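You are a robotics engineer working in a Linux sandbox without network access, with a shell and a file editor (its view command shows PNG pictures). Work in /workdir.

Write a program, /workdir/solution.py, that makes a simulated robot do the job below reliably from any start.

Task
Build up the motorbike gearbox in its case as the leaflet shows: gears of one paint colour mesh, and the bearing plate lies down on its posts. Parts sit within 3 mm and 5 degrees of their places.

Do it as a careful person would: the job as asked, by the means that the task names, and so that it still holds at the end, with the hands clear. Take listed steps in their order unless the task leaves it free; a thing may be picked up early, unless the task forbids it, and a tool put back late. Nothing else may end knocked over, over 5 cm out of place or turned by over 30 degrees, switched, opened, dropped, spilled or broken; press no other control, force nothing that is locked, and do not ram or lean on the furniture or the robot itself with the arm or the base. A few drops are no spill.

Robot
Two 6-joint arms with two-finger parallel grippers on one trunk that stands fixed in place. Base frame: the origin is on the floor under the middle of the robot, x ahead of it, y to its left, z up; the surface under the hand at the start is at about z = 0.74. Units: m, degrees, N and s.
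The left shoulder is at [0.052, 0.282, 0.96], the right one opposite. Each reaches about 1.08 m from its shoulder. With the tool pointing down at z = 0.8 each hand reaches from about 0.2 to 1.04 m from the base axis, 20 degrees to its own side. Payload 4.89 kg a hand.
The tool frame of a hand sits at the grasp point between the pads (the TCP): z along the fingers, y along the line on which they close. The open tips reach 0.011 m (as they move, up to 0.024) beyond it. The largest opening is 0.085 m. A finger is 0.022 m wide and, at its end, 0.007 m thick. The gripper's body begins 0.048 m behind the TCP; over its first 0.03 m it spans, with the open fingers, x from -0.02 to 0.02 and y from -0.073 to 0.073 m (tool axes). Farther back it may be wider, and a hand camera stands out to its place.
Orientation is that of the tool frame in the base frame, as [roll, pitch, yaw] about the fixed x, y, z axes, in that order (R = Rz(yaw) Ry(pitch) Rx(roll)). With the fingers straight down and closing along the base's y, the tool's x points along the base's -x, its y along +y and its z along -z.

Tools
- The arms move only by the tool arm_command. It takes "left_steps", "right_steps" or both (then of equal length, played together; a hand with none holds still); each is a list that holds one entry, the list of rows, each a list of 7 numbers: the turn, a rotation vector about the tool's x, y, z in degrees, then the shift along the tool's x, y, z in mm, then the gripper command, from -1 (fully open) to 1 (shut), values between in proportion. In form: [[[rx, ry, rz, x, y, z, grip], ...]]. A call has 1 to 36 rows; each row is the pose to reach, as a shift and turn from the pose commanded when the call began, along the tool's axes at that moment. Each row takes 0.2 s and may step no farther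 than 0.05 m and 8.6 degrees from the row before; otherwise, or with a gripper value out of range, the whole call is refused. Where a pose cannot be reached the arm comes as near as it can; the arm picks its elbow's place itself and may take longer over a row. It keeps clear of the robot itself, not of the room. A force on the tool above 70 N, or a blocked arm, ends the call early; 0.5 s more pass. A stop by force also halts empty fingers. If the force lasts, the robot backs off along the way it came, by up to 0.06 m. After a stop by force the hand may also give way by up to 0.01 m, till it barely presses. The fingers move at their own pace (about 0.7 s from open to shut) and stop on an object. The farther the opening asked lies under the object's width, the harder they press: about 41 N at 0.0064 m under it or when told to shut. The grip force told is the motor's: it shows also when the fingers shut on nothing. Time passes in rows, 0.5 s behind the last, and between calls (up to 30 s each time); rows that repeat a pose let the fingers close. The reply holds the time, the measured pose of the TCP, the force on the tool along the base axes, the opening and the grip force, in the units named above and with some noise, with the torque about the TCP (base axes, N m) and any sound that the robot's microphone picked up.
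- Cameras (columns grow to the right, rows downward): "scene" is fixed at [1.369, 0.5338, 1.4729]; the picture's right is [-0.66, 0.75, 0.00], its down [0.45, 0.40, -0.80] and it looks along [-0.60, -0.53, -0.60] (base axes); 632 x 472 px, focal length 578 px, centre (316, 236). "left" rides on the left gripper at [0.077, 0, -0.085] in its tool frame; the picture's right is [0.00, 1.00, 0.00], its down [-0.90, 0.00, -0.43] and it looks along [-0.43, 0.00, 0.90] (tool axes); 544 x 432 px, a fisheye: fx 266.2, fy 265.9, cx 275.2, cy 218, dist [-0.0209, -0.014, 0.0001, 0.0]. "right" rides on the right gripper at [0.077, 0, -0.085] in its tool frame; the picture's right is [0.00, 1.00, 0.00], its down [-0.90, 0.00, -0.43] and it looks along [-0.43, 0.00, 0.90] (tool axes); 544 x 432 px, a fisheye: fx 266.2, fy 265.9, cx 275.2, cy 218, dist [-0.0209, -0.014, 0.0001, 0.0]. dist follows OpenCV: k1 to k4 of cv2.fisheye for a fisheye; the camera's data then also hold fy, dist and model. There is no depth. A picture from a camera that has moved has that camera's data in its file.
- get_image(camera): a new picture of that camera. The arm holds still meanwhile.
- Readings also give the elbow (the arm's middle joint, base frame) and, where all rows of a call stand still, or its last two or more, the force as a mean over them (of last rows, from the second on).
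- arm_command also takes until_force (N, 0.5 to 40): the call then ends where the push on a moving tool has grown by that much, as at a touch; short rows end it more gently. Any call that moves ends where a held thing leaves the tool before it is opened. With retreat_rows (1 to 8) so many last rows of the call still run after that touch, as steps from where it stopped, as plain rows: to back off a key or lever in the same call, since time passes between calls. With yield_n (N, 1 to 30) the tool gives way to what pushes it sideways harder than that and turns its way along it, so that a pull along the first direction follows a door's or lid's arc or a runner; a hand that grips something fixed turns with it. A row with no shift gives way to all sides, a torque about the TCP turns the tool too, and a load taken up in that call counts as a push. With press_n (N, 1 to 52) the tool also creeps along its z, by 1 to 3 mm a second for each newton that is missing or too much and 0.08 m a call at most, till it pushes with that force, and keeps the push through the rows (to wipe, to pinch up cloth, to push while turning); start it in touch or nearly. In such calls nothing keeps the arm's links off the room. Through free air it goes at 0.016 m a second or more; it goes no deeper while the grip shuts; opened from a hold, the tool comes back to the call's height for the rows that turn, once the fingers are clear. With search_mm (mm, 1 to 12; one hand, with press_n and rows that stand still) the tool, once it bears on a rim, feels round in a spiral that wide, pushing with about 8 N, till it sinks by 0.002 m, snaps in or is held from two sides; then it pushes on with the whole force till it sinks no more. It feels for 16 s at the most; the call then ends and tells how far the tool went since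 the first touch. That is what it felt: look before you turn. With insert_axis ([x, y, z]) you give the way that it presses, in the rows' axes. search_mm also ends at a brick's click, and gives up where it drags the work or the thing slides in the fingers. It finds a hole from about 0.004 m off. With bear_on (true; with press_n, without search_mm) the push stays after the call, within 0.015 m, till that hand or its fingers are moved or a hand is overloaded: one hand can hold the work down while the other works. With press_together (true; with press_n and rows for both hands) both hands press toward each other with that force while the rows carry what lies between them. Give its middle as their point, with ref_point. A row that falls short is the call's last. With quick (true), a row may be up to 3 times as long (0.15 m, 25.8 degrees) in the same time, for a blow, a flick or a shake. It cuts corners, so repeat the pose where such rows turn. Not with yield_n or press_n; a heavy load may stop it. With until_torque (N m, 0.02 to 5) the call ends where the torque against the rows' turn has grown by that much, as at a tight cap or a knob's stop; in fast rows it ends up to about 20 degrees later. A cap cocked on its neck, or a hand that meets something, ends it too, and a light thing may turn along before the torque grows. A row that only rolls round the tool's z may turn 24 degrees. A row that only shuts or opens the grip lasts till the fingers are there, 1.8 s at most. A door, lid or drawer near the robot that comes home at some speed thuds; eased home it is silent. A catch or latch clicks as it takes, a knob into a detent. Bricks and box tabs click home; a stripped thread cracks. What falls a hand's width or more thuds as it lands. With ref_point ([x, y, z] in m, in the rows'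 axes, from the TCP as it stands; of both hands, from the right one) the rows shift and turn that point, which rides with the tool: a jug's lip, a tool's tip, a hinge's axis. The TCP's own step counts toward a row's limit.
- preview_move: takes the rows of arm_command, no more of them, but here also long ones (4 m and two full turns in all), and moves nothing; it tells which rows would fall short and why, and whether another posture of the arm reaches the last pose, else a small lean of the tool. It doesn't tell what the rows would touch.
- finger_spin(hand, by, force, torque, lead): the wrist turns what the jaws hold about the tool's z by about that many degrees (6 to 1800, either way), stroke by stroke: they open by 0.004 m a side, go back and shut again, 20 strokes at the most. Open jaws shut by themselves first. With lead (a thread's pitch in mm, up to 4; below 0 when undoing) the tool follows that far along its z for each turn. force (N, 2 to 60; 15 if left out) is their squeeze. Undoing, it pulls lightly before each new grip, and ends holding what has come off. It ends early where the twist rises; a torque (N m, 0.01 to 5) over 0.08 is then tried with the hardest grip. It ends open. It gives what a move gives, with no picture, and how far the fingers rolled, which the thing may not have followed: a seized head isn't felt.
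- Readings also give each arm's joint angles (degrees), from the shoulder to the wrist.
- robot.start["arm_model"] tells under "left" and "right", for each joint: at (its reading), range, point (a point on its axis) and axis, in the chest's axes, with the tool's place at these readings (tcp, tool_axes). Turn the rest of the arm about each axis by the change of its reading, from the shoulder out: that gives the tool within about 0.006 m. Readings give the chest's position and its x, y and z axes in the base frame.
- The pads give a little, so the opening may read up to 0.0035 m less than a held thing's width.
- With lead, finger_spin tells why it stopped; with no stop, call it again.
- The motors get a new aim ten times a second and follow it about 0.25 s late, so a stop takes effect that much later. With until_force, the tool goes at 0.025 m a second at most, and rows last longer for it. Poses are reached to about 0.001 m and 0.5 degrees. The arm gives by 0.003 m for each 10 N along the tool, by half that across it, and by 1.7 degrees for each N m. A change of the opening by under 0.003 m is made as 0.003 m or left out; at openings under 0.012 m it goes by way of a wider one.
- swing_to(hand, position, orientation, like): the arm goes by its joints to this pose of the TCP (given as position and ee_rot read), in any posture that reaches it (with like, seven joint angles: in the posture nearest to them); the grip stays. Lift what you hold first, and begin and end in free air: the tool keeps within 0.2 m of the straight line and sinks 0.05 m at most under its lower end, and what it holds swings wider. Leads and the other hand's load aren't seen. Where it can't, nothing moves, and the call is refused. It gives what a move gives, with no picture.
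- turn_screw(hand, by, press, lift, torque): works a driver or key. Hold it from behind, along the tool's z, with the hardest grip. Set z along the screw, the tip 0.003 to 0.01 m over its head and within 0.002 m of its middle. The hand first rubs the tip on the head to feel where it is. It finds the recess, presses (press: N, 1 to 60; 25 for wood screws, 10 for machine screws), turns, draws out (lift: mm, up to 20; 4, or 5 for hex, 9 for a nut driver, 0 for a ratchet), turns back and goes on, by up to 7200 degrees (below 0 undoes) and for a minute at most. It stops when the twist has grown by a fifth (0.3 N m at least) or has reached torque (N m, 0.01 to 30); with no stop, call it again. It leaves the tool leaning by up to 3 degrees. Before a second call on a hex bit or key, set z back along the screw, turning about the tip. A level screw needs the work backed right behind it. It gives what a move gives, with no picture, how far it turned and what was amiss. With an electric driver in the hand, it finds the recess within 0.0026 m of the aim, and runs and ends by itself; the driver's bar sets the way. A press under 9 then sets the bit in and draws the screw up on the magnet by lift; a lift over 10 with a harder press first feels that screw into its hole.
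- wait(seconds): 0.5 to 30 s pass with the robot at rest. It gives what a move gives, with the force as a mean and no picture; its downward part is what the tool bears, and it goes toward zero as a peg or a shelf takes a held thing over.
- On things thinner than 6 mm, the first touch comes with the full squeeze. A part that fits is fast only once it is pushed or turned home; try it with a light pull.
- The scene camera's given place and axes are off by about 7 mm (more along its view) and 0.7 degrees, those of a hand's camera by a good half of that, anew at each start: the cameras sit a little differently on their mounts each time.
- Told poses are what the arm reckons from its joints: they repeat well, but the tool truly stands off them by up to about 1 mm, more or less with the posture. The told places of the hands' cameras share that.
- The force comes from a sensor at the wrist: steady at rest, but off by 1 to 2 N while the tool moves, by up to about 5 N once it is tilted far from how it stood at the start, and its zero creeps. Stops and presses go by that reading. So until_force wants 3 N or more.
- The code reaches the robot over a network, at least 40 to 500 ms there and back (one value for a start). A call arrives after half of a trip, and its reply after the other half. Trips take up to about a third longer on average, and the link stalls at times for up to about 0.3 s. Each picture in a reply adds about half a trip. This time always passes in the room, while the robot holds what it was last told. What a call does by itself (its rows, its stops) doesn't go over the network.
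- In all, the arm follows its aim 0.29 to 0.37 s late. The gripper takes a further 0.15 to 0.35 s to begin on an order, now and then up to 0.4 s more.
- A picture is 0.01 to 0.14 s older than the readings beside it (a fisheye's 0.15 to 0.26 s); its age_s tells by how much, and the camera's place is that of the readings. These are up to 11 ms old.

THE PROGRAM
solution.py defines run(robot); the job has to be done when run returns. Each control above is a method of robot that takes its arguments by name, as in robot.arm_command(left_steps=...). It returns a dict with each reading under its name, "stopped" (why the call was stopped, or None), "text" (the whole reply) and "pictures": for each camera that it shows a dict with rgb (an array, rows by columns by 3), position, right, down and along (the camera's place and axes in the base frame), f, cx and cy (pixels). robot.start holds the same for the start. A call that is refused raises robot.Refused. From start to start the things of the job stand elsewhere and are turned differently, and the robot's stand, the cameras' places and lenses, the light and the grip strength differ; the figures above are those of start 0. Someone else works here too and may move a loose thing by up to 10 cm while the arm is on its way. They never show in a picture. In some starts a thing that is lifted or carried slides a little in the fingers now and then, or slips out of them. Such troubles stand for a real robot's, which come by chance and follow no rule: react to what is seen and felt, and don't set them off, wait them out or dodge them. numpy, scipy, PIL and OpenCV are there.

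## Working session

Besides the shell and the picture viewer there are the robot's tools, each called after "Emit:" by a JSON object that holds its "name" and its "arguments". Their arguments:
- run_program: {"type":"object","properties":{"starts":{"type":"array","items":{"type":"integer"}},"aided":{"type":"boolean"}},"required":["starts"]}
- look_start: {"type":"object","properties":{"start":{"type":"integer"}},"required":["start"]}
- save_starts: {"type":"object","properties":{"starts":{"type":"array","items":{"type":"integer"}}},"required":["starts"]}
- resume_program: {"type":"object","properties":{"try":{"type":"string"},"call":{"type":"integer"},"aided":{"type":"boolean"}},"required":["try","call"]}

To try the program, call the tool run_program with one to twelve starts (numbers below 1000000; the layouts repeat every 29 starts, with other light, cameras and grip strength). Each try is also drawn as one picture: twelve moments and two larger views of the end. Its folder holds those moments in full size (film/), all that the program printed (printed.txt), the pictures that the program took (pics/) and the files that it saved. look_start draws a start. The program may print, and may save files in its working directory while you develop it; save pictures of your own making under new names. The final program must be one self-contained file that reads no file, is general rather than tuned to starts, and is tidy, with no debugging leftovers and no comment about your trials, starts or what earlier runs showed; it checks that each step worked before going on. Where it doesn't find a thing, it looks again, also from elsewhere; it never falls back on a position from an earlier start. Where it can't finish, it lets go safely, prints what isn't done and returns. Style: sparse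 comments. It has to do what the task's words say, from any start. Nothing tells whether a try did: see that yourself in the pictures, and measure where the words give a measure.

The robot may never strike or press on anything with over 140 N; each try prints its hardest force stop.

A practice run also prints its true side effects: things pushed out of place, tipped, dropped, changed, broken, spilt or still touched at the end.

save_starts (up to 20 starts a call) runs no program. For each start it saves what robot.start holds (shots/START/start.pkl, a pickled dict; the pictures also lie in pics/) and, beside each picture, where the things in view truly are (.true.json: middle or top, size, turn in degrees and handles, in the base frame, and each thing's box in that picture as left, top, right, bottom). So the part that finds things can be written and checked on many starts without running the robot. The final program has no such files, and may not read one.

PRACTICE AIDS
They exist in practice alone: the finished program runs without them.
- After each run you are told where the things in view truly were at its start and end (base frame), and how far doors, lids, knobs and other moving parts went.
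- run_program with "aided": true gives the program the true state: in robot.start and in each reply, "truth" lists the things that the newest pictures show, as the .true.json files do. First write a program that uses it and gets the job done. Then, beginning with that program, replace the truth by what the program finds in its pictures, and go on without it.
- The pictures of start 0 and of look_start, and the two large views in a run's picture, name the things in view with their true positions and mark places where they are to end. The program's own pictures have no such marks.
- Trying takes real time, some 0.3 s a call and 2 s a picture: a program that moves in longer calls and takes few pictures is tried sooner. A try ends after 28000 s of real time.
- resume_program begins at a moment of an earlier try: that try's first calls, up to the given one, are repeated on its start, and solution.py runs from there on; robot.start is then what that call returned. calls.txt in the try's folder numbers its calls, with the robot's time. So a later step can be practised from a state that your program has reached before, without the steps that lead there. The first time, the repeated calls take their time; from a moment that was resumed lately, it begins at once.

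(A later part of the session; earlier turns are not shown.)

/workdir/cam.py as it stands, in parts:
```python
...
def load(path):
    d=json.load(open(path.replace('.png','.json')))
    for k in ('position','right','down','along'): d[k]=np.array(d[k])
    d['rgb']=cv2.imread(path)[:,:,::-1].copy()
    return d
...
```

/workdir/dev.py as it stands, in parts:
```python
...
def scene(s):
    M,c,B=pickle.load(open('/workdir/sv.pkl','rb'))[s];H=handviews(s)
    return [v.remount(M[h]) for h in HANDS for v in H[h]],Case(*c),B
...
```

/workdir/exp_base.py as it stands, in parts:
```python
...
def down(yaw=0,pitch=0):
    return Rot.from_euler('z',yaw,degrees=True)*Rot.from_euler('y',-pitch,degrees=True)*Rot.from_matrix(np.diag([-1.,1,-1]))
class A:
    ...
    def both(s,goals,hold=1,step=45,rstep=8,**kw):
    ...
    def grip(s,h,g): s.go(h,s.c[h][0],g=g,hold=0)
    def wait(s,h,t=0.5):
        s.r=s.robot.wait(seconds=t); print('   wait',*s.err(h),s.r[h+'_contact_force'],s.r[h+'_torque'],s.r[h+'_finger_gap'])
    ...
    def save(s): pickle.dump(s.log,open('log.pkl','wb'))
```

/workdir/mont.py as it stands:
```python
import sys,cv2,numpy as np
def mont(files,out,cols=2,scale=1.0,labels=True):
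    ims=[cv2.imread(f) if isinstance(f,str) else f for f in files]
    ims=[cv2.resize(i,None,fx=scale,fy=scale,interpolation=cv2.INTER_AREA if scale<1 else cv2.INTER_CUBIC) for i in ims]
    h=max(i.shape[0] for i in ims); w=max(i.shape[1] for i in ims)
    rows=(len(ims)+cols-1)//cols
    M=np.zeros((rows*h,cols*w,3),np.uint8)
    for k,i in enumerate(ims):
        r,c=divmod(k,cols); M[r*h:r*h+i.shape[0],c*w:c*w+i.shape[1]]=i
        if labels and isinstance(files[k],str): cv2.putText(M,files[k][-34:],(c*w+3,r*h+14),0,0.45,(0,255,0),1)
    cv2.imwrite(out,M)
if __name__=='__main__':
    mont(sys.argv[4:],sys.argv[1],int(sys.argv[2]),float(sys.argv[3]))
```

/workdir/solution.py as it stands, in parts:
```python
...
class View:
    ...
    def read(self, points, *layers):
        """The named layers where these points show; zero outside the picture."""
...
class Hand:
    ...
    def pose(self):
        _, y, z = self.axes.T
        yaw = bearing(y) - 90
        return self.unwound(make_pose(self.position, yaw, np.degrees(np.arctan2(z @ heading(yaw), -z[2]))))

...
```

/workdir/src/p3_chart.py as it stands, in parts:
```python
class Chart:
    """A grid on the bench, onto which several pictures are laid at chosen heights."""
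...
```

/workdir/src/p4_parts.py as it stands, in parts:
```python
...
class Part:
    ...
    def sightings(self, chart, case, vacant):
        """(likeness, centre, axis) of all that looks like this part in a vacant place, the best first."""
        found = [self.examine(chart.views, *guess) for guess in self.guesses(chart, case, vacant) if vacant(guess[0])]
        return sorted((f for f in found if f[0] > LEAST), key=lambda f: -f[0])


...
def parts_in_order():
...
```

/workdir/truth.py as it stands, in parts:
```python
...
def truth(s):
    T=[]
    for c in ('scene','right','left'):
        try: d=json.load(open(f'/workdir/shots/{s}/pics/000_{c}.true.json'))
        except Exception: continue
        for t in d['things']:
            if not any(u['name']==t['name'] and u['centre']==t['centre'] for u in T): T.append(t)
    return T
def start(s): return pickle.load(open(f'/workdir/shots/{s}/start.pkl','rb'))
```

```bash
cd /workdir && cat src/p5_room.py src/x_survey.py dev.py data.py truth.py t5.py
```

```text
def block(start, end, radius, top):
    """Something solid up to a height, within a radius of a level line."""
    return (*start[:2], *end[:2], radius, top)


def from_line(points, start, end):
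    run, offset = end - start, points - start
    share = np.clip((offset * run).sum(-1) / ((run * run).sum(-1) + 1e-12), 0, 1)
    return np.linalg.norm(offset - share[..., None] * run, axis=-1)


class Room:
    """What stands on the bench, and the ways past it."""

    def __init__(self, leaflets, blocks):
        self.leaflets, self.blocks = leaflets, np.array(blocks).reshape(-1, 6)

    def distance(self, centres, radii):
        """How far each ball is from all that stands about; far ones count as 0.04 m."""
        radii = np.broadcast_to(radii, centres.shape[:-1])
        free = np.full(radii.shape, 0.04)
        top, heel = LEAFLET_TOP[::2], LEAFLET_HEEL[::2]
        for stand in self.leaflets:
            q = turned(centres - at_height(stand, TABLE), -stand[2])
            near = (abs(q[..., 1]) < 0.32) & (abs(q[..., 0] + 0.1) < 0.21) & (q[..., 2] < 0.37)
            x, y, z = q[near].T
            side = np.minimum(from_line(np.c_[x, z], np.zeros(2), top), from_line(np.c_[x, z], heel, top))
            side[(x < z / top[1] * top[0]) & (x > heel[0] + z / top[1] * (top[0] - heel[0]))] = 0
            gap = np.hypot(side, np.maximum(abs(y) - LEAFLET_HALF, 0)) - radii[near] - 5 * MM
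            free[near] = np.minimum(free[near], gap)
        low = centres[..., 2] - radii < TABLE + 0.15
        points, reach, least = centres[low], radii[low], free[low]
        for b in self.blocks:
            span = apart(b[:2], b[2:4]) / 2 + b[4] + 0.04
            near = (points[:, 2] - reach < b[5] + 0.04) & (abs(points[:, 0] - (b[0] + b[2]) / 2) - reach < span)
            near &= abs(points[:, 1] - (b[1] + b[3]) / 2) - reach < span
            if near.any():
                level, above = from_line(points[near, :2], b[:2], b[2:4]) - b[4], points[near, 2] - b[5]
                gap = np.where((level > 0) & (above > 0), np.hypot(level, above), np.maximum(level, above))
                least[near] = np.minimum(least[near], gap - reach[near])
        free[low] = least
        return free

    def clearance(self, hand, poses, gap, load=()):
        """The least room round arm, hand and load in each pose; negative also where it can't be reached."""
        reached, arm, arm_radii = hand.shape(poses)
        balls, poses = np.vstack([hand_balls(gap), *load]), poses[reached]
        centres = np.concatenate([poses[:, None, :3] + balls[:, :3] @ tool_axes(poses).swapaxes(1, 2), arm[reached]], 1)
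        radii = np.r_[balls[:, 3], arm_radii]
        over_bench = centres[..., 2] - radii - TABLE
        over_bench[:, :24] = over_bench[:, len(balls) - len(load):len(balls)] = 1
        room = np.full(len(reached), -1.0)
        room[reached] = np.minimum(self.distance(centres, radii), over_bench).min(1)
        return room

    def route(self, hand, start, goal, gap, load=()):
        """Poses to pass on straight lines, the goal last; None if no way is found."""
        ends, random = np.array([start, goal]), np.random.default_rng(0)
        tight = self.clearance(hand, ends, gap, load)

        def length(a, b):
            return np.linalg.norm((a - b) * (1, 1, 1, 0.001, 0.002), axis=-1)

        def roomy(poses):
            needed = (np.maximum(tight, -0.01) - 1.5 * MM + 0.1 * length(poses[:, None], ends)).min(1)
            return self.clearance(hand, poses, gap, load) > np.minimum(needed, margin)

        for count, margin in ((40, 0.022), (150, 0.014), (300, 0.006)):
            nodes = start + np.clip(random.uniform(-0.6, 1.6, (count, 1)), 0, 1) * (goal - start)
            nodes += random.normal(size=(count, 5)) * (0.15, 0.15, 0, 20, 25) * random.random((count, 1)) ** 2
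            nodes[:, 2] += random.random(count) * (TABLE + 0.42 - nodes[:, 2])
            nodes = np.vstack([shifted(ends, 0.04 * UP), shifted(ends, 0.1 * UP), backed(ends, 0.06), nodes])
            nodes = np.vstack([ends, nodes[roomy(nodes)]])
            queue, done = [(0.0, 0.0, [0])], set()
            for _ in range(12 * count):
                while queue and queue[0][2][-1] in done:
                    heapq.heappop(queue)
                if not queue:
                    break
                _, cost, path = heapq.heappop(queue)
                if len(path) > 1 and not roomy(between(*nodes[path[-2:]], 0.012, 5.0)).all():
                    continue
                if path[-1] == 1:
                    return list(nodes[path[1:]])
                done.add(path[-1])
                costs = cost + length(nodes, nodes[path[-1]]) + 0.05
                for k, guess in enumerate(costs + 1.3 * length(nodes, goal)):
                    if k not in done:
                        heapq.heappush(queue, (guess, costs[k], path + [k]))
        return None

import pickle
def run(robot):
    R=dict(robot.start); H=[Hand(robot,n,R) for n in HANDS]; log=[(n,robot.start['pictures'][n]) for n in ('left','right','scene')]
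    H[0].move(shifted(H[0].pose,.06*UP),H[0].rest)
    H[1].move(shifted(H[1].pose,.06*UP))
    for h in H[::-1]:
        s=h.side
        for x,y,yaw,lean in ((.38,.22,0,0),(.62,.08,0,0),(.84,.14,0,10),(.8,.36,-150,0),(.55,.45,-90,0)):
            p=make_pose((x,y*s,1.085),yaw*s,lean)
            ok,S,r=h.shape(p[None]); h.move(p); 
            if not ok[0] or np.linalg.norm(h.position-p[:3])>.002: print(ok,h.pose.round(3),h.reading('joint angles'))
            log.append((h.name,robot.get_image(camera=h.name)['pictures'][h.name]))
        h.move(h.rest)
    pickle.dump(log,open('log.pkl','wb'))
import glob,time,sys
for f in sorted(glob.glob('/workdir/src/p*.py')): exec(compile(open(f).read(),f,'exec'))
from data import *
from truth import *
from mont import mont
np.set_printoptions(precision=3,suppress=True,linewidth=200)
def views(s): return [View(p) for n,p in survey(s) if n!='scene']
def bgr(v): return np.ascontiguousarray(v.picture['rgb'][:,:,::-1])
def orthomap(V,low=(.2,-.95),high=(1.25,.95),step=.002,h=0):
    ch=Chart(V,low,high,step);I=[]
    for v in V:
        v.r,v.g,v.b=np.moveaxis(v.picture['rgb'],-1,0)
    c,b,g,r,be=ch.stack(h,'b','g','r','bench')
    w=c*(be+.02)**3; I=np.stack([(x*w).sum(0)/((w*c).sum(0)+1e-12) for x in(b,g,r)],-1).clip(0,255).astype(np.uint8)
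    return I,lambda p:np.int32(np.round((np.asarray(p)[...,:2]-low)/step)[...,::-1])
def handviews(s):
    L=survey(s); return {h:[View(p) for n,p in L if n==h] for h in HANDS}
def scene(s):
    M,c,B=pickle.load(open('/workdir/sv.pkl','rb'))[s];H=handviews(s)
    return [v.remount(M[h]) for h in HANDS for v in H[h]],Case(*c),B
class Fake:
    def __init__(s): s.start=start(0)
def hands():
    r=Fake();R=dict(r.start);return [Hand(r,n,R) for n in HANDS]
NAME={'first':'white','second':'yellow','third':'red','fourth':'blue'}
def myname(n): w=n.split(); return ' '.join([NAME.get(w[0],w[0])]+w[1:])
def short(n): return ''.join(w[:2] for w in n.split())
def crop(v,p,size,n=200,marks=()):
    u=v.pixel(p);k=size*266/np.linalg.norm(v.place-p)/n
    I=cv2.warpAffine(bgr(v),np.array([[k,0,u[0]-n/2*k],[0,k,u[1]-n/2*k]]),(n,n),flags=cv2.INTER_CUBIC|cv2.WARP_INVERSE_MAP);I=np.uint8(255*(I/255.)**.75)
    for m in marks:
        q=np.round((v.pixel(m)-u)/k+n/2).astype(int)
        if q.min()>=0 and q.max()<n: I[q[1],q[0]]=(0,255,0)
    return I
import pickle,glob
SV={int(f.split('start')[1].split('/')[0]):f for f in sorted(glob.glob('/workdir/runs/009_*/log.pkl')+glob.glob('/workdir/runs/010_*/log.pkl'))}
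def survey(s): return pickle.load(open(SV[s],'rb'))
import json,glob,pickle,numpy as np
def truth(s):
    T=[]
    for c in ('scene','right','left'):
        try: d=json.load(open(f'/workdir/shots/{s}/pics/000_{c}.true.json'))
        except Exception: continue
        for t in d['things']:
            if not any(u['name']==t['name'] and u['centre']==t['centre'] for u in T): T.append(t)
    return T
def start(s): return pickle.load(open(f'/workdir/shots/{s}/start.pkl','rb'))
from dev import *
for s in map(int,sys.argv[1:]) if len(sys.argv)>1 else sorted(SV):
    V,c,B=scene(s);[v.mask_leaflets(B) for v in V];t0=time.time();T=truth(s)
    ch=Chart(V,c.middle-.46,c.middle+.46,.002);o=[];seen=set()
    sa,sb=(np.array([t['centre'][:2] for t in T if t['name']==n+' shaft'][0]) for n in('input','output'))
    def near(p):
        t=min(T,key=lambda t:apart(t['centre'],p));return short(myname(t['name'])) if apart(t['centre'],p)<.03 else str(np.int32(c.local(p)[:2]*1e3))
    for p in parts_in_order():
        if p.name in seen: continue
        seen.add(p.name);F=p.sightings(ch,c,lambda q:not c.holds(q) and apart(q,c.middle)<.5 and ('shaft' in p.name or from_line(q[:2],sa,sa+unit(sb-sa)*.2)>.02) and all(apart(q,t['centre'])>t['size'][1]/2+.004 for t in T if 'gear' in t['name'] and 'gear' not in p.name));tr=[np.array(t['centre']) for t in T if myname(t['name'])==p.name]
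        good=[max([(f[0],np.linalg.norm(f[1]-q)*1e3) for f in F if np.linalg.norm(f[1]-q)<.0035],default=(0,0)) for q in tr]
        bad=[f for f in F if min(np.linalg.norm(f[1]-q) for q in tr)>=.0035]
        if min(good)[0]<.6 or bad and bad[0][0]>.5*min(good)[0]: o.append(short(p.name)+' '+','.join('%.2f(%.1f)'%g for g in good)+(' /%.2f%s%s'%(bad[0][0],'' if bad[0][2][2] else '_',near(bad[0][1])) if bad else ''))
    print(s,'%.0fs'%(time.time()-t0),' | '.join(o))
```

View /workdir/start0/pics/000_scene.png

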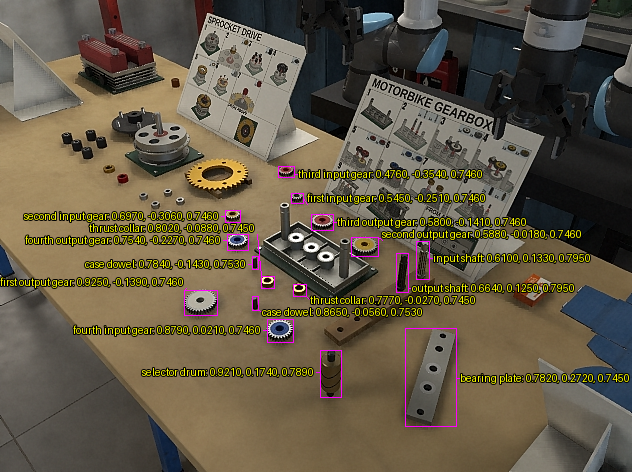

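```bash
cd /workdir && cat exp_base.py t2.py t4.py && ls runs runs/007_start0 && python3 -c "
from truth import *
for t in truth(0): print({k:v for k,v in t.items() if k!='box'})
"
```

```text
import numpy as np, time, pickle
from scipy.spatial.transform import Rotation as Rot
np.set_printoptions(precision=2,suppress=True,linewidth=200)
def pose(r,h): return np.array(r[h+'_position']), Rot.from_euler('xyz',r[h+'_ee_rot'],degrees=True)
def down(yaw=0,pitch=0):
    return Rot.from_euler('z',yaw,degrees=True)*Rot.from_euler('y',-pitch,degrees=True)*Rot.from_matrix(np.diag([-1.,1,-1]))
class A:
    def __init__(s,robot):
        s.robot=robot; s.r=robot.start; s.c={h:pose(s.r,h) for h in('left','right')}; s.log=[]; s.g={'left':-1,'right':-1}; s.quiet=False
    def err(s,h):
        p,R=pose(s.r,h); return (p-s.c[h][0])*1000,(R*s.c[h][1].inv()).as_rotvec(degrees=True)
    def both(s,goals,hold=1,step=45,rstep=8,**kw):
        D={}
        for h,(p,R) in goals.items():
            p0,R0=s.c[h]; D[h]=R0.inv().apply(np.array(p)-p0)*1000,(R0.inv()*R).as_rotvec(degrees=True)
        n=int(max(max(np.linalg.norm(d)/step,np.linalg.norm(w)/rstep) for d,w in D.values()))+1
        S={h+'_steps':[[list(w*min(k,n)/n)+list(d*min(k,n)/n)+[s.g[h]] for k in range(1,n+1+hold)]] for h,(d,w) in D.items()}
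        s.r=s.robot.arm_command(**S,**kw)
        for h,(p,R) in goals.items():
            s.c[h]=(np.array(p,float),R)
            if not s.quiet or s.r['stopped']: print('go',h[0],np.array(p)*1000,*s.err(h),s.r[h+'_contact_force'],s.r[h+'_finger_gap'],s.r[h+'_grip_force'],(s.r['stopped'] or '')[:90])
            if s.r['stopped']: s.c[h]=(pose(s.r,h)[0],R)
    def go(s,h,p,R=None,g=None,**kw):
        if g is not None: s.g[h]=g
        s.both({h:(p,s.c[h][1] if R is None else R)},**kw)
    def grip(s,h,g): s.go(h,s.c[h][0],g=g,hold=0)
    def wait(s,h,t=0.5):
        s.r=s.robot.wait(seconds=t); print('   wait',*s.err(h),s.r[h+'_contact_force'],s.r[h+'_torque'],s.r[h+'_finger_gap'])
    def pic(s,h):
        r=s.robot.get_image(camera=h); s.log.append((h,dict(s.r),r['pictures'][h])); return r
    def save(s): pickle.dump(s.log,open('log.pkl','wb'))
from dev import *
out={}
for s in sorted(SV):
    H=handviews(s);V=H['left']+H['right'];M={};G=[np.array(t['centre'])+.006*UP for t in truth(s) if 'gear' in t['name']]
    for h in HANDS:
        m=np.zeros(6)
        for reach in(.012,.003):
            obs=[(v,g,find_hole(v.remount(m),g,.007,reach)) for v in H[h] for g in G];obs=[(v,g,v.pixel(c)) for v,g,c in obs if c is not None]
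            r=least_squares(lambda m:np.concatenate([v.remount(m).pixel(g)-p for v,g,p in obs]+[m*.02]),m,loss='soft_l1',f_scale=.5);m=r.x
        M[h]=m;[v.remount(m) for v in H[h]]
    c=find_case(V);hh=[np.median([q for q in (find_hole(v,c.holes[k],HOLE_RADIUS[k],.012) for v in V) if q is not None],0) for k in(0,1,3,4)];c=Case((hh[0]+hh[3])/2,bearing(hh[3]-hh[0]));B=find_leaflets(V,c.middle);out[s]=(M,(c.middle,c.angle),B);print(s,len(obs),np.median(abs(r.fun)).round(2),m,c.middle[:2],c.angle,*B)
pickle.dump(out,open('sv.pkl','wb'))
from dev import *
SVP=pickle.load(open('sv.pkl','rb'));H=hands()
for s in sorted(SV):
    M,c,B=SVP[s];c=Case(*c);room=Room(B,[block(c.holes[k],c.holes[k],.009,.836) for k in(0,4)]);o=[]
    items=[(t['name'],np.array(t['centre']),t['size'][1]) for t in truth(s)]+[('post%d'%k,c.holes[k],.01) for k in(0,4)]+[('out',c.holes[3],.05)]
    for n,p,w in items:
        z=.80 if 'shaft' in n else .805 if 'drum' in n and p[2]>.78 else .755 if 'dowel' in n else .875 if 'post' in n else .775 if n=='out' else .744
        res=[]
        for h in H:
            Y,Le=(a.ravel() for a in np.meshgrid(np.arange(-180,180,10.),np.arange(-40,76,5.)))
            P=h.unwound(backed(make_pose(at_height(p,z),Y,Le),tip_reach(w)))
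            P[:,2]+=.011*np.sin(np.radians(abs(Le)))*.5
            cl=room.clearance(h,P,w+.012);ok=cl>.004
            res.append((int(abs(Le[ok]).min()) if ok.any() else 99,cl.max(),Y[cl.argmax()],Le[cl.argmax()],cl[Le==0].max()))
        if n[:3] in('pos','out') and 'shaft' not in n: o.append('%s %d/%d'%(n,max(res[0][4]*1e3,-9),max(res[1][4]*1e3,-9)))
        elif min(res)[0]>20:
            k=min(res);b=max(res,key=lambda r:r[1]);o.append('%s:%s(%.0f %d %d)'%(''.join(w[:3] for w in n.split()),k[0],b[1]*1e3,b[2],b[3]))
    print(s,' '.join(o))
runs:
003_start4
004_start4
005_start0
006_start4
007_start0
008_start0
009_start3
009_start4
010_start0
010_start11
010_start18
010_start21
010_start28
010_start5
010_start8
010_start9

runs/007_start0:
calls.txt
film.png
log.pkl
printed.txt
solution.py
{'name': 'input shaft', 'centre': [0.61, 0.133, 0.795], 'size': [0.019, 0.019, 0.098], 'yaw': 82.0, 'tilt': 0, 'foot_top_z': [0.746, 0.844]}
{'name': 'output shaft', 'centre': [0.664, 0.125, 0.795], 'size': [0.019, 0.019, 0.098], 'yaw': 82.0, 'tilt': 0, 'foot_top_z': [0.746, 0.844]}
{'name': 'selector drum', 'centre': [0.921, 0.174, 0.789], 'size': [0.03, 0.03, 0.098], 'yaw': -124.0, 'tilt': 0, 'foot_top_z': [0.74, 0.838]}
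{'name': 'first input gear', 'centre': [0.545, -0.251, 0.746], 'size': [0.028, 0.028, 0.012], 'yaw': -178.0, 'tilt': 0, 'foot_top_z': [0.74, 0.752]}
{'name': 'first output gear', 'centre': [0.925, -0.139, 0.746], 'size': [0.059, 0.059, 0.012], 'yaw': 167.0, 'tilt': 0, 'foot_top_z': [0.74, 0.752]}
{'name': 'second input gear', 'centre': [0.697, -0.306, 0.746], 'size': [0.034, 0.033, 0.012], 'yaw': 141.0, 'tilt': 0, 'foot_top_z': [0.74, 0.752]}
{'name': 'second output gear', 'centre': [0.588, -0.018, 0.746], 'size': [0.054, 0.054, 0.012], 'yaw': -135.0, 'tilt': 0, 'foot_top_z': [0.74, 0.752]}
{'name': 'third input gear', 'centre': [0.476, -0.354, 0.746], 'size': [0.039, 0.039, 0.012], 'yaw': -78.0, 'tilt': 0, 'foot_top_z': [0.74, 0.752]}
{'name': 'third output gear', 'centre': [0.58, -0.141, 0.746], 'size': [0.049, 0.049, 0.012], 'yaw': 57.0, 'tilt': 0, 'foot_top_z': [0.74, 0.752]}
{'name': 'fourth input gear', 'centre': [0.879, 0.021, 0.746], 'size': [0.045, 0.046, 0.012], 'yaw': 153.0, 'tilt': 0, 'foot_top_z': [0.74, 0.752]}
{'name': 'fourth output gear', 'centre': [0.754, -0.227, 0.746], 'size': [0.042, 0.042, 0.012], 'yaw': 151.0, 'tilt': 0, 'foot_top_z': [0.74, 0.752]}
{'name': 'thrust collar', 'centre': [0.777, -0.027, 0.745], 'size': [0.024, 0.023, 0.01], 'yaw': -24.0, 'tilt': 0, 'foot_top_z': [0.74, 0.75]}
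{'name': 'case dowel', 'centre': [0.865, -0.056, 0.753], 'size': [0.01, 0.01, 0.026], 'yaw': 180.0, 'tilt': 0, 'foot_top_z': [0.74, 0.766]}
{'name': 'thrust collar', 'centre': [0.802, -0.088, 0.745], 'size': [0.024, 0.023, 0.01], 'yaw': -178.0, 'tilt': 0, 'foot_top_z': [0.74, 0.75]}
{'name': 'case dowel', 'centre': [0.784, -0.143, 0.753], 'size': [0.01, 0.01, 0.026], 'yaw': -119.0, 'tilt': 0, 'foot_top_z': [0.74, 0.766]}
{'name': 'bearing plate', 'centre': [0.782, 0.272, 0.745], 'size': [0.192, 0.04, 0.01], 'yaw': 20.0, 'tilt': 0, 'foot_top_z': [0.74, 0.75]}
```

```bash
cd /workdir && sed -n '28,200p' runs/007_start0/solution.py; tail -5 runs/007_start0/calls.txt; tail -22 runs/007_start0/printed.txt | cut -c1-200; sed -n '28,200p' runs/005_start0/solution.py
```

```text
        s.r=s.robot.wait(seconds=t); print('   wait',*s.err(h),s.r[h+'_contact_force'],s.r[h+'_torque'],s.r[h+'_finger_gap'])
    def pic(s,h):
        r=s.robot.get_image(camera=h); s.log.append((h,dict(s.r),r['pictures'][h])); return r
    def save(s): pickle.dump(s.log,open('log.pkl','wb'))
def tip(gap): return (24.2-(57.2-np.sqrt(57.2**2-((gap-12)/2)**2)))*1e-3
def G(gap): return 1-2*gap/85
H={'p1':(.68393,-.15268),'d':(.6863,-.12084),'i':(.68975,-.07504),'o':(.69266,-.03399),'p2':(.6962,.01483)}
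def run(robot):
    a=A(robot); a.quiet=True
    T=robot.start['truth']
    def where(n,k=0): return [t for t in T if t['name']==n][k]['centre'][:2]
    def tr(h,*names):
        r=a.pic(h); print('   truth',[(t['name'],t['centre'],t['yaw'],t['tilt']) for t in r['truth'] if t['name'] in names])
    def st(h,m): print(m,np.array(a.r[h+'_position'])*1e3,a.r[h+'_contact_force'],a.r[h+'_torque'],a.r[h+'_finger_gap'],a.r[h+'_grip_force'],a.r['time_s'],[l for l in a.r['text'].split('\n') if 'sound' in l or 'hear' in l])
    def pick(h,xy,z,yaw,w,up):
        a.go(h,[*a.c[h][0][:2],max(a.c[h][0][2],up)]); a.go(h,[*xy,up],down(yaw),g=G(min(85,w+16)))
        a.go(h,[*xy,z+.04]); a.pic(h)
        a.go(h,[*xy,z],step=20); a.grip(h,1); st(h,'grasp'); a.pic(h)
        a.go(h,[*xy,up],step=25,hold=3); st(h,'lifted')
    def put(h,xy,z0,z1,yaw,w,up,*names,F=8):
        a.go(h,[*xy,up],down(yaw)); a.go(h,[*xy,z0]); tr(h,*names)
        a.go(h,[*xy,z1],step=5,until_force=F,hold=0); st(h,'down %.1f'%(z1*1e3)); tr(h,*names)
    def rel(h,w,up,*names):
        a.grip(h,G(w+10)); st(h,'open'); a.go(h,[*a.c[h][0][:2],up],step=25); tr(h,*names)
    a.both({'right':([.5,-.4,1.1],down()),'left':([.64,.2,1.05],down())})
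    for n,k in(('output shaft','o'),('input shaft','i')):
        pick('left',where(n),.822,-8,13,.95); put('left',H[k],.856,.824,-94.2,13,.95,n); rel('left',13,.95,n)
    a.go('left',[.65,.2,1.1],down());a.go('left',[.45,.5,1.1],down())
    a.go('right',[.68,-.2,1.05])
    for lev,(big,small) in enumerate(((('second output gear',54,'o'),('second input gear',34,'i')),(('third output gear',49,'o'),('third input gear',39,'i')))):
        for n,w,k in(big,small):
            z=.744+tip(w); off=z-.74; seat=.775+.012*lev
            pick('right',where(n),z,0,w,.91)
            put('right',H[k],.856+off,max(seat+off-.001,.8045),85.8,w,.91,big[0],small[0])
            if a.r['stopped'] and a.c['right'][0][2]>seat+off+.005:
                for d in (3,6,9,12,15,18):
                    p=a.c['right'][0]; a.go('right',p+[0,0,.002]); a.go('right',p+[0,0,.002],down(85.8+d-9))
                    a.go('right',[*p[:2],max(seat+off-.001,.8045)],step=5,until_force=8,hold=0); st('right','turn %d'%d); tr('right',big[0],small[0])
                    if a.c['right'][0][2]<seat+off+.005: break
            rel('right',w,.91,big[0],small[0])
    a.save()
96 191.4 s arm_command
97 192.0 s get_image
98 194.0 s arm_command
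99 196.2 s arm_command
100 196.6 s get_image
grasp [ 696.  -306.7  766.8] [-0.2, -0.8, 0.5] [0.1, -0.04, 0.01] 0.0333 40.6 113.7 []
lifted [ 696.2 -306.6  909.3] [-0.9, -1.2, -0.1] [0.16, -0.11, 0.0] 0.0333 40.9 117.4 []
   truth [('second input gear', [0.689, -0.075, 0.862], -134.0, 0), ('second output gear', [0.693, -0.034, 0.783], -49.0, 0)]
down 804.5 [689.3 -75.6 803.7] [-0.6, -0.5, 0.6] [0.07, -0.07, 0.01] 0.0333 40.7 127.7 []
   truth [('second input gear', [0.689, -0.075, 0.783], -134.0, 0), ('second output gear', [0.693, -0.034, 0.783], -50.0, 0)]
open [689.3 -75.6 803.8] [-0.6, -0.6, 0.9] [0.08, -0.09, 0.01] 0.0439 0.1 130.2 []
   truth [('second input gear', [0.689, -0.075, 0.783], -134.0, 0), ('second output gear', [0.693, -0.034, 0.783], -50.0, 0)]
grasp [ 579.2 -141.4  764.6] [-0.8, -1.2, 1.0] [0.17, -0.12, 0.01] 0.0488 40.5 146.0 []
lifted [ 579.1 -141.4  909.1] [-1.0, -1.3, -0.7] [0.18, -0.13, 0.0] 0.0488 39.9 149.8 []
   truth [('third input gear', [0.476, -0.354, 0.746], -78.0, 0), ('third output gear', [0.692, -0.033, 0.862], 143.0, 0)]
down 811.1 [692.1 -34.7 813.4] [-0.2, -2.1, 6.0] [-0.06, 0.03, 0.01] 0.0488 40.7 159.6 []
   truth [('third input gear', [0.476, -0.354, 0.746], -78.0, 0), ('third output gear', [0.692, -0.033, 0.795], 143.0, 0)]
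open [692.2 -34.7 813.4] [-0.1, -0.2, 0.1] [0.03, 0.01, 0.0] 0.0591 0.0 162.5 []
   truth [('third input gear', [0.476, -0.354, 0.746], -78.0, 0), ('third output gear', [0.692, -0.033, 0.795], 143.0, 0)]
grasp [ 475.2 -354.2  766.9] [-0.8, -0.1, 1.0] [-0.01, -0.09, 0.01] 0.0389 40.6 177.7 []
lifted [ 475.2 -354.8  909.9] [-1.4, -0.1, -1.0] [0.01, -0.19, -0.01] 0.0389 40.9 181.4 []
   truth [('third input gear', [0.689, -0.074, 0.861], 8.0, 0), ('third output gear', [0.692, -0.033, 0.795], 143.0, 0)]
go r [689.75 -75.04 812.58] [-0.45 -0.46  3.42] [-0.1   0.01  0.1 ] [-0.8, -0.5, 1.4] 0.0389 40.5 stopped in row 14 (right hand): the force on the tool changed by as much as was asked; the
down 812.6 [689.3 -75.5 816. ] [-0.8, -0.5, 1.4] [0.04, -0.14, 0.01] 0.0389 40.5 191.4 []
   truth [('third input gear', [0.689, -0.074, 0.795], 8.0, 0), ('third output gear', [0.692, -0.033, 0.795], 144.0, 0)]
open [689.3 -75.5 815.9] [-0.6, -0.5, 0.6] [0.05, -0.06, 0.01] 0.0495 0.1 194.0 []
   truth [('third input gear', [0.69, -0.074, 0.795], 8.0, 0), ('third output gear', [0.692, -0.033, 0.795], 144.0, 0)]
    C=np.array([0.683,-0.07,0])
    def view(h,tgt,yaw,z,back=0.03,pitch=0,hold=2):
        R=down(yaw,pitch); cam=R.apply([0.077,0,-0.085]); al=R.apply([-0.43,0,0.9]); 
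        f=Rot.from_euler('z',yaw,degrees=True).apply([1,0,0])
        p=np.array([tgt[0],tgt[1],z])-f*back-np.array([cam[0],cam[1],0])
        a.go(h,p,R,hold=hold); a.pic(h)
    a.go('right',[0.72,-0.07,1.05],down()); a.wait('right'); a.wait('right'); a.pic('right')
    for yaw,z in ((0,0.93),(0,0.875),(45,0.875),(90,0.88),(135,0.93),(90,0.93),(0,0.9),(-45,0.88),(-90,0.88),(-90,0.93)):
        view('right',C,yaw,z)
    a.wait('right')
    a.go('right',[0.72,-0.07,0.9],down())
    for y in (-0.153,-0.11,-0.05,0.013):
        a.go('right',[0.73,y,0.865],down(),hold=2); a.pic('right')
    a.go('right',[0.72,-0.25,0.9],down())
    a.go('right',[0.6,-0.3,1.1],down())
    a.go('right',[0.37,-0.15,1.08],down(),g=1,hold=4)
    a.go('right',[0.352,-0.15,1.04],down(),g=1,hold=2)
    a.go('right',[0.352,-0.15,0.99],down(),g=1,step=5,until_force=5)
    a.wait('right'); robot.get_image(camera='scene')
    a.go('right',[0.352,-0.15,1.1],down(),g=1); a.wait('right')
    a.go('right',[0.45,-0.45,1.1],down())
    a.go('left',[0.75,0.25,1.05],down())
    for yaw,z in ((0,0.88),(-45,0.88),(-90,0.88),(45,0.88)):
        view('left',[0.782,0.272],yaw,z)
    for yaw,z in ((0,0.9),(-45,0.88),(-90,0.88),(-135,0.88)):
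        view('left',[0.66,0.125],yaw,z,back=0.06)
    a.go('left',[0.8,0.25,0.95],down(0,45))
    a.go('left',[0.87,0.25,0.86],down(-20,45))
    a.go('left',[0.88,0.25,0.80],down(-30,45),hold=2);a.pic('left')
    a.go('left',[0.92,0.27,0.80],down(-60,45),hold=2);a.pic('left')
    a.go('left',[0.85,0.25,0.90],down(-30,45))
    a.go('left',[0.7,0.25,0.90],down(-90,45))
    a.go('left',[0.65,0.20,0.85],down(-90,45),hold=2);a.pic('left')
    a.go('left',[0.65,0.21,0.81],down(-90,45),hold=2);a.pic('left')
    pickle.dump(a.log,open('log.pkl','wb'))
```

```bash
cd /workdir && python3 - <<'E'
s=open('runs/007_start0/solution.py').read()
i=s.index("    a.both({'right':([.5,-.4")
s=s[:i].replace("    T=robot.start['truth']\n","")+'''
    for xy,k,F in(((.865,-.056),'p2',8),((.784,-.143),'p1',8)):
        z=.757+tip(9.5); off=z-.74
        pick('right',xy,z,0,9.5,.93)
        put('right',H[k],.842+off,.80+off,85.8,9.5,.93,'case dowel',F=F)
        a.wait('right')
        p=a.c['right'][0]
        a.go('right',p-[0,0,.003],step=1,until_force=20,hold=0); st('right','more'); tr('right','case dowel')
        rel('right',9.5,.93,'case dowel')
    z=.743+tip(24); off=z-.74
    pick('right',(.777,-.027),z,0,24,.93)
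    put('right',H['o'],.856+off,.795+off,85.8,24,.93,'thrust collar'); rel('right',24,.93,'thrust collar')
    a.go('right',[.68,-.2,1.1],down());a.go('right',[.45,-.5,1.1],down())
    a.go('left',[.8,.2,1.1],down())
    z=.808+tip(29.5); off=z-.74
    pick('left',(.921,.174),z,0,29.5,.98)
    put('left',H['d'],.856+off,.748+off,-94.2,29.5,.98,'selector drum'); rel('left',29.5,.95,'selector drum')
    z=.742+tip(40); off=z-.74
    pick('left',(.782,.272),z,20,40,.95)
    a.save()
    import os
    put('left',(.69007,-.06892),.86+off,.83+off,85.8,40,.95,'bearing plate','case dowel','selector drum','input shaft','output shaft')
    a.wait('left')
    rel('left',40,.95,'bearing plate','case dowel','selector drum','input shaft','output shaft')
    a.save()
'''
open('solution.py','w').write(s)
E
python3 - <<'E'
import sys;sys.path.insert(0,'/workdir')
import os;os.chdir('/workdir')
from dev import *
V,c,B=scene(0);ch=Chart(V,c.middle-.46,c.middle+.46,.002)
p=parts_in_order()[-1];print(p.sightings(ch,c,lambda q:True),c.angle)
E
```

```text
[(np.float64(1.0), array([0.782, 0.272, 0.745]), array([ 0.939,  0.344, -0.   ]))] 85.62040995234055
```

Emit:
{"name": "resume_program", "arguments": {"try": "007_start0", "call": 100, "aided": true}}

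```text
start 0: the program ran to its end; ended at 368 s after 90 calls; force stops 0; side effects: none; picture: runs/011_start0/film.png
truly, at the start (base frame, m): input shaft middle [0.61, 0.133, 0.795], turned 82.0 degrees; output shaft middle [0.664, 0.125, 0.795], turned 82.0 degrees; selector drum middle [0.921, 0.174, 0.789], turned -124.0 degrees; first input gear middle [0.545, -0.251, 0.746], turned -178.0 degrees; first output gear middle [0.925, -0.139, 0.746], turned 167.0 degrees; second input gear middle [0.697, -0.306, 0.746], turned 141.0 degrees; second output gear middle [0.588, -0.018, 0.746], turned -135.0 degrees; third input gear middle [0.476, -0.354, 0.746], turned -78.0 degrees; third output gear middle [0.58, -0.141, 0.746], turned 57.0 degrees; fourth input gear middle [0.879, 0.021, 0.746], turned 153.0 degrees; fourth output gear middle [0.754, -0.227, 0.746], turned 151.0 degrees; thrust collar middle [0.777, -0.027, 0.745], turned -24.0 degrees; case dowel middle [0.865, -0.056, 0.753], turned 180.0 degrees; thrust collar middle [0.802, -0.088, 0.745], turned -178.0 degrees; case dowel middle [0.784, -0.143, 0.753], turned -119.0 degrees; bearing plate middle [0.782, 0.272, 0.745], turned 20.0 degrees
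truly, at the end (base frame, m): input shaft middle [0.69, -0.075, 0.801], turned -4.0 degrees; output shaft middle [0.692, -0.034, 0.801], turned -5.0 degrees; selector drum middle [0.921, 0.179, 0.789], turned -135.0 degrees; first input gear middle [0.545, -0.251, 0.746], turned -178.0 degrees; first output gear middle [0.925, -0.139, 0.746], turned 167.0 degrees; second input gear middle [0.69, -0.075, 0.783], turned -135.0 degrees; second output gear middle [0.692, -0.034, 0.783], turned -50.0 degrees; third input gear middle [0.689, -0.075, 0.795], turned 12.0 degrees; third output gear middle [0.692, -0.033, 0.795], turned 144.0 degrees; fourth input gear middle [0.879, 0.021, 0.746], turned 153.0 degrees; fourth output gear middle [0.754, -0.227, 0.746], turned 151.0 degrees; thrust collar middle [0.779, -0.026, 0.745], turned -57.0 degrees; case dowel middle [0.697, 0.016, 0.848], turned -95.0 degrees; thrust collar middle [0.802, -0.088, 0.745], turned -178.0 degrees; case dowel middle [0.684, -0.152, 0.847], turned -34.0 degrees; bearing plate middle [0.782, 0.272, 0.745], turned 20.0 degrees
.802, -0.088, 0.745], -178.0, 0)]
go r [692.66 -33.99 821.88] [ 0.34  0.09 53.02] [-0.19  0.11  0.1 ] [-1.5, -0.4, 1.6] 0.0 27.5 stopped in row 5 (right hand): the force on the tool changed by as much as was asked; the 
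down 821.9 [693.  -33.9 874.9] [-1.5, -0.4, 1.6] [0.06, -0.15, 0.01] 0.0 27.5 287.5 []
   truth [('thrust collar', [0.779, -0.026, 0.745], -57.0, 0), ('thrust collar', [0.802, -0.088, 0.745], -178.0, 0)]
open [692.5 -34.3 874.8] [-1.3, -0.1, 0.3] [0.0, -0.17, 0.0] 0.034 0.1 290.2 []
   truth [('thrust collar', [0.779, -0.026, 0.745], -57.0, 0), ('thrust collar', [0.802, -0.088, 0.745], -178.0, 0)]
grasp [907.3 177.4 846.5] [0.2, 1.6, 4.4] [-0.19, 0.14, -0.01] 0.0 29.6 313.5 []
lifted [906.5 177.1 992.7] [0.7, 0.7, -0.5] [-0.1, 0.11, -0.01] 0.0 29.5 317.2 []
   truth [('selector drum', [0.921, 0.179, 0.789], -135.0, 0)]
down 839.5 [ 672.7 -117.6  851.3] [1.0, 0.6, 1.3] [-0.08, 0.15, 0.02] 0.0 29.9 329.0 []
   truth [('selector drum', [0.921, 0.179, 0.789], -135.0, 0)]
open [ 672.7 -117.6  851.3] [1.0, 0.8, 1.0] [-0.11, 0.16, 0.01] 0.0399 0.0 332.2 []
   truth [('selector drum', [0.921, 0.179, 0.789], -135.0, 0)]
grasp [768.2 275.5 776.5] [0.1, 0.8, 0.8] [-0.11, 0.04, 0.01] 0.0 33.2 348.3 []
lifted [767.7 275.3 961.9] [0.6, 0.8, 0.7] [-0.11, 0.09, 0.0] 0.0 33.1 352.3 []
   truth [('input shaft', [0.69, -0.075, 0.801], -4.0, 0), ('output shaft', [0.692, -0.034, 0.801], -5.0, 0), ('selector drum', [0.921, 0.179, 0.789], -135.0, 0), ('case dowel', [0.697, 0.016, 0.848], -95.0, 1), ('case dowel', [0.684, -0.152, 0.847], -34.0, 0), ('bearing plate', [0.782, 0.272, 0.745], 20.0, 0)]
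down 854.5 [676.3 -65.9 867.7] [0.6, 1.6, 4.7] [-0.24, 0.1, 0.01] 0.0 32.9 360.6 []
   truth [('input shaft', [0.69, -0.075, 0.801], -4.0, 0), ('output shaft', [0.692, -0.034, 0.801], -5.0, 0), ('selector drum', [0.921, 0.179, 0.789], -135.0, 0), ('case dowel', [0.697, 0.016, 0.848], -95.0, 1), ('case dowel', [0.684, -0.152, 0.847], -34.0, 0), ('bearing plate', [0.782, 0.272, 0.745], 20.0, 0)]
   wait [-13.67   3.02  13.24] [-0.13 -0.39  0.1 ] [0.3, 1.4, 4.3] [-0.2, 0.04, 0.01] 0.0
open [676.5 -65.5 867.2] [0.2, 0.7, 3.7] [-0.11, 0.16, -0.01] 0.0508 0.0 365.0 []
   truth [('input shaft', [0.69, -0.075, 0.801], -4.0, 0), ('output shaft', [0.692, -0.034, 0.801], -5.0, 0), ('selector drum', [0.921, 0.179, 0.789], -135.0, 0), ('case dowel', [0.697, 0.016, 0.848], -95.0, 1), ('case dowel', [0.684, -0.152, 0.847], -34.0, 0), ('bearing plate', [0.782, 0.272, 0.745], 20.0, 0)]
```

```bash
cd /workdir && head -32 runs/011_start0/printed.txt | cut -c1-190
```

```text
grasp [864.6 -55.7 781.1] [-0.7, 0.0, 0.7] [0.01, -0.11, 0.0] 0.0099 40.8 209.3 []
lifted [864.8 -55.6 929.7] [-1.3, -0.3, -0.1] [0.03, -0.17, 0.0] 0.0099 40.6 213.1 []
   truth [('case dowel', [0.697, 0.016, 0.856], -95.0, 1), ('case dowel', [0.784, -0.143, 0.753], -119.0, 0)]
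go r [696.2   14.83 841.19] [ 0.5  -0.03 34.11] [ 0.09 -0.11 -0.1 ] [-0.7, -0.3, 1.4] 0.0099 40.6 stopped in row 5 (right hand): the force on the tool changed by as much as was asked; the 
down 841.2 [696.7  14.8 875.3] [-0.7, -0.3, 1.4] [-0.02, -0.1, 0.02] 0.0099 40.6 221.2 []
   truth [('case dowel', [0.697, 0.016, 0.848], -95.0, 1), ('case dowel', [0.784, -0.143, 0.753], -119.0, 0)]
   wait [0. 0. 0.] [ 0.09 -0.11 -0.1 ] [-0.3, -0.3, 0.5] [0.0, -0.12, 0.02] 0.0099
more [696.7  14.8 875.3] [-1.8, -0.9, 6.9] [-0.04, -0.06, 0.03] 0.0099 40.7 225.4 []
   truth [('case dowel', [0.697, 0.016, 0.848], -95.0, 1), ('case dowel', [0.784, -0.143, 0.753], -119.0, 0)]
open [696.7  14.8 875.3] [-0.7, -0.2, 0.8] [0.02, -0.1, 0.02] 0.0195 0.0 228.3 []
   truth [('case dowel', [0.697, 0.016, 0.848], -95.0, 1), ('case dowel', [0.784, -0.143, 0.753], -119.0, 0)]
grasp [ 783.2 -142.7  780.8] [-0.1, -0.6, 0.4] [0.08, -0.01, 0.02] 0.0099 40.8 242.9 []
lifted [ 782.8 -142.6  929.6] [-0.5, -0.6, 0.3] [0.08, -0.08, 0.0] 0.0099 40.8 246.7 []
   truth [('case dowel', [0.697, 0.016, 0.848], -95.0, 1), ('case dowel', [0.683, -0.151, 0.856], -34.0, 1)]
go r [ 683.93 -152.68  841.19] [ 0.47 -0.12 33.71] [ 0.09 -0.11 -0.1 ] [-1.0, -0.8, 1.4] 0.0099 40.9 stopped in row 5 (right hand): the force on the tool changed by as much as was asked; the
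down 841.2 [ 684.4 -152.8  874.9] [-1.0, -0.8, 1.4] [-0.01, -0.2, 0.01] 0.0099 40.9 254.8 []
   truth [('case dowel', [0.697, 0.016, 0.848], -95.0, 1), ('case dowel', [0.684, -0.152, 0.847], -34.0, 0)]
   wait [-0.1  0.   0. ] [-0.01 -0.2  -0.2 ] [0.8, -2.0, 0.7] [-0.09, -0.21, 0.0] 0.0099
more [ 684.3 -152.7  874.9] [-0.7, -2.8, 7.1] [-0.08, -0.18, 0.0] 0.0099 40.7 259.1 []
   truth [('case dowel', [0.697, 0.016, 0.848], -95.0, 1), ('case dowel', [0.684, -0.152, 0.847], -34.0, 0)]
open [ 684.3 -152.8  874.9] [-1.2, 0.0, 1.0] [-0.01, -0.16, 0.01] 0.0195 0.1 262.3 []
   truth [('case dowel', [0.697, 0.016, 0.848], -95.0, 1), ('case dowel', [0.684, -0.152, 0.847], -34.0, 0)]
grasp [775.7 -26.8 767.3] [-0.5, -0.4, 2.5] [0.07, 0.08, 0.02] 0.0238 40.8 276.6 []
go r [777. -27. 930.] [ -1.    0.1 -28.3] [-0.1  0.1  0.1] [-0.5, -0.6, 0.7] 0.0 27.5 stopped in row 6 (right hand): the held thing left the tool; the commanded pose is now the
lifted [776.  -26.9 901.7] [-0.5, -0.6, 0.7] [0.06, -0.07, 0.0] 0.0 27.5 279.5 []
   truth [('thrust collar', [0.779, -0.026, 0.745], -57.0, 0), ('thrust collar', [0.802, -0.088, 0.745], -178.0, 0)]
go r [692.66 -33.99 821.88] [ 0.34  0.09 53.02] [-0.19  0.11  0.1 ] [-1.5, -0.4, 1.6] 0.0 27.5 stopped in row 5 (right hand): the force on the tool changed by as much as was asked; the 
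down 821.9 [693.  -33.9 874.9] [-1.5, -0.4, 1.6] [0.06, -0.15, 0.01] 0.0 27.5 287.5 []
   truth [('thrust collar', [0.779, -0.026, 0.745], -57.0, 0), ('thrust collar', [0.802, -0.088, 0.745], -178.0, 0)]
open [692.5 -34.3 874.8] [-1.3, -0.1, 0.3] [0.0, -0.17, 0.0] 0.034 0.1 290.2 []
   truth [('thrust collar', [0.779, -0.026, 0.745], -57.0, 0), ('thrust collar', [0.802, -0.088, 0.745], -178.0, 0)]
grasp [907.3 177.4 846.5] [0.2, 1.6, 4.4] [-0.19, 0.14, -0.01] 0.0 29.6 313.5 []
```

```bash
cd /workdir && grep -n -E " (221|225|259)\.[0-9] s" runs/011_start0/calls.txt; python3 - <<'E'
import sys;sys.path.insert(0,'/workdir')
from dev import *
L=pickle.load(open('runs/011_start0/log.pkl','rb'))
print(len(L))
I=[cv2.resize(np.ascontiguousarray(L[k][2]['rgb'][130:350,165:385,::-1]),None,fx=2,fy=2,interpolation=cv2.INTER_CUBIC) for k in (0,1,2,3,5,13)]
cv2.imwrite('v/a.png',np.vstack([np.hstack(I[:3]),np.hstack(I[3:])]))
E
```

```text
112:112 221.2 s arm_command
113:113 221.7 s get_image
115:115 225.4 s arm_command
116:116 225.9 s get_image
134:134 259.1 s arm_command
135:135 259.6 s get_image
27
```

View /workdir/v/a.png

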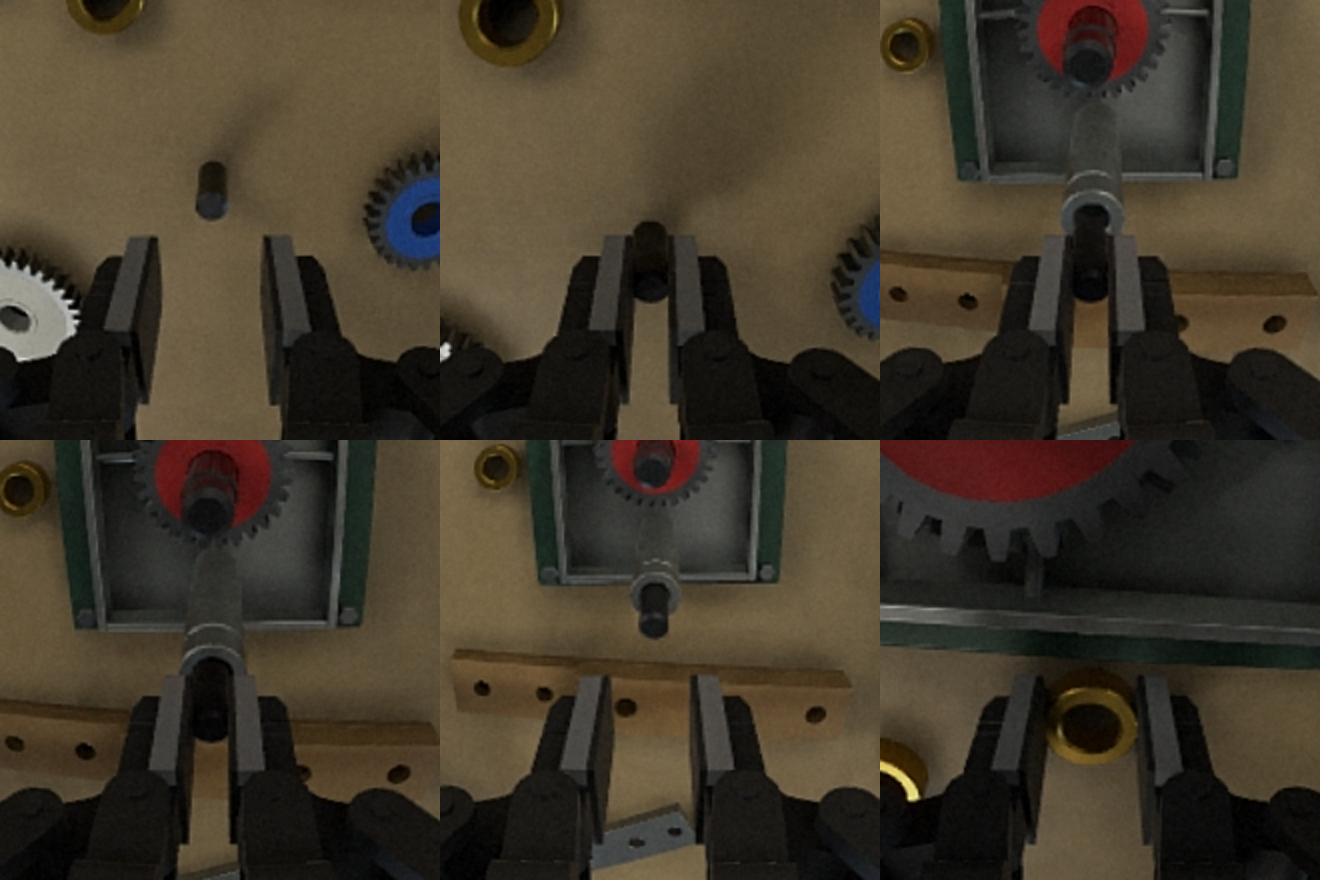

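```bash
cd /workdir && python3 - <<'E'
s=open('solution.py').read()
i=s.index("    for xy,k,F in")
s=s[:i]+'''
    h='right'; a.g[h]=1; a.wait(h); a.c[h]=pose(a.r,h)
    for F in (10,20,30,40,50):
        a.r=robot.arm_command(right_steps=[[[0,0,0,0,0,0,1]]*8],press_n=F); st(h,'press %d'%F); print(a.r['stopped']); a.c[h]=pose(a.r,h); tr(h,'case dowel')
    print(a.r['text'])
    rel('right',9.5,.90,'case dowel')
    a.grip(h,1)
    a.go(h,[*H['p2'],.84],step=5,until_force=6,hold=0); st(h,'touch')
    for F in (20,40,50):
        a.r=robot.arm_command(right_steps=[[[0,0,0,0,0,0,1]]*8],press_n=F); st(h,'press %d'%F); print(a.r['stopped']); a.c[h]=pose(a.r,h); tr(h,'case dowel')
    a.save()
'''
open('solution.py','w').write(s)
E
```

```text
(no output)
```

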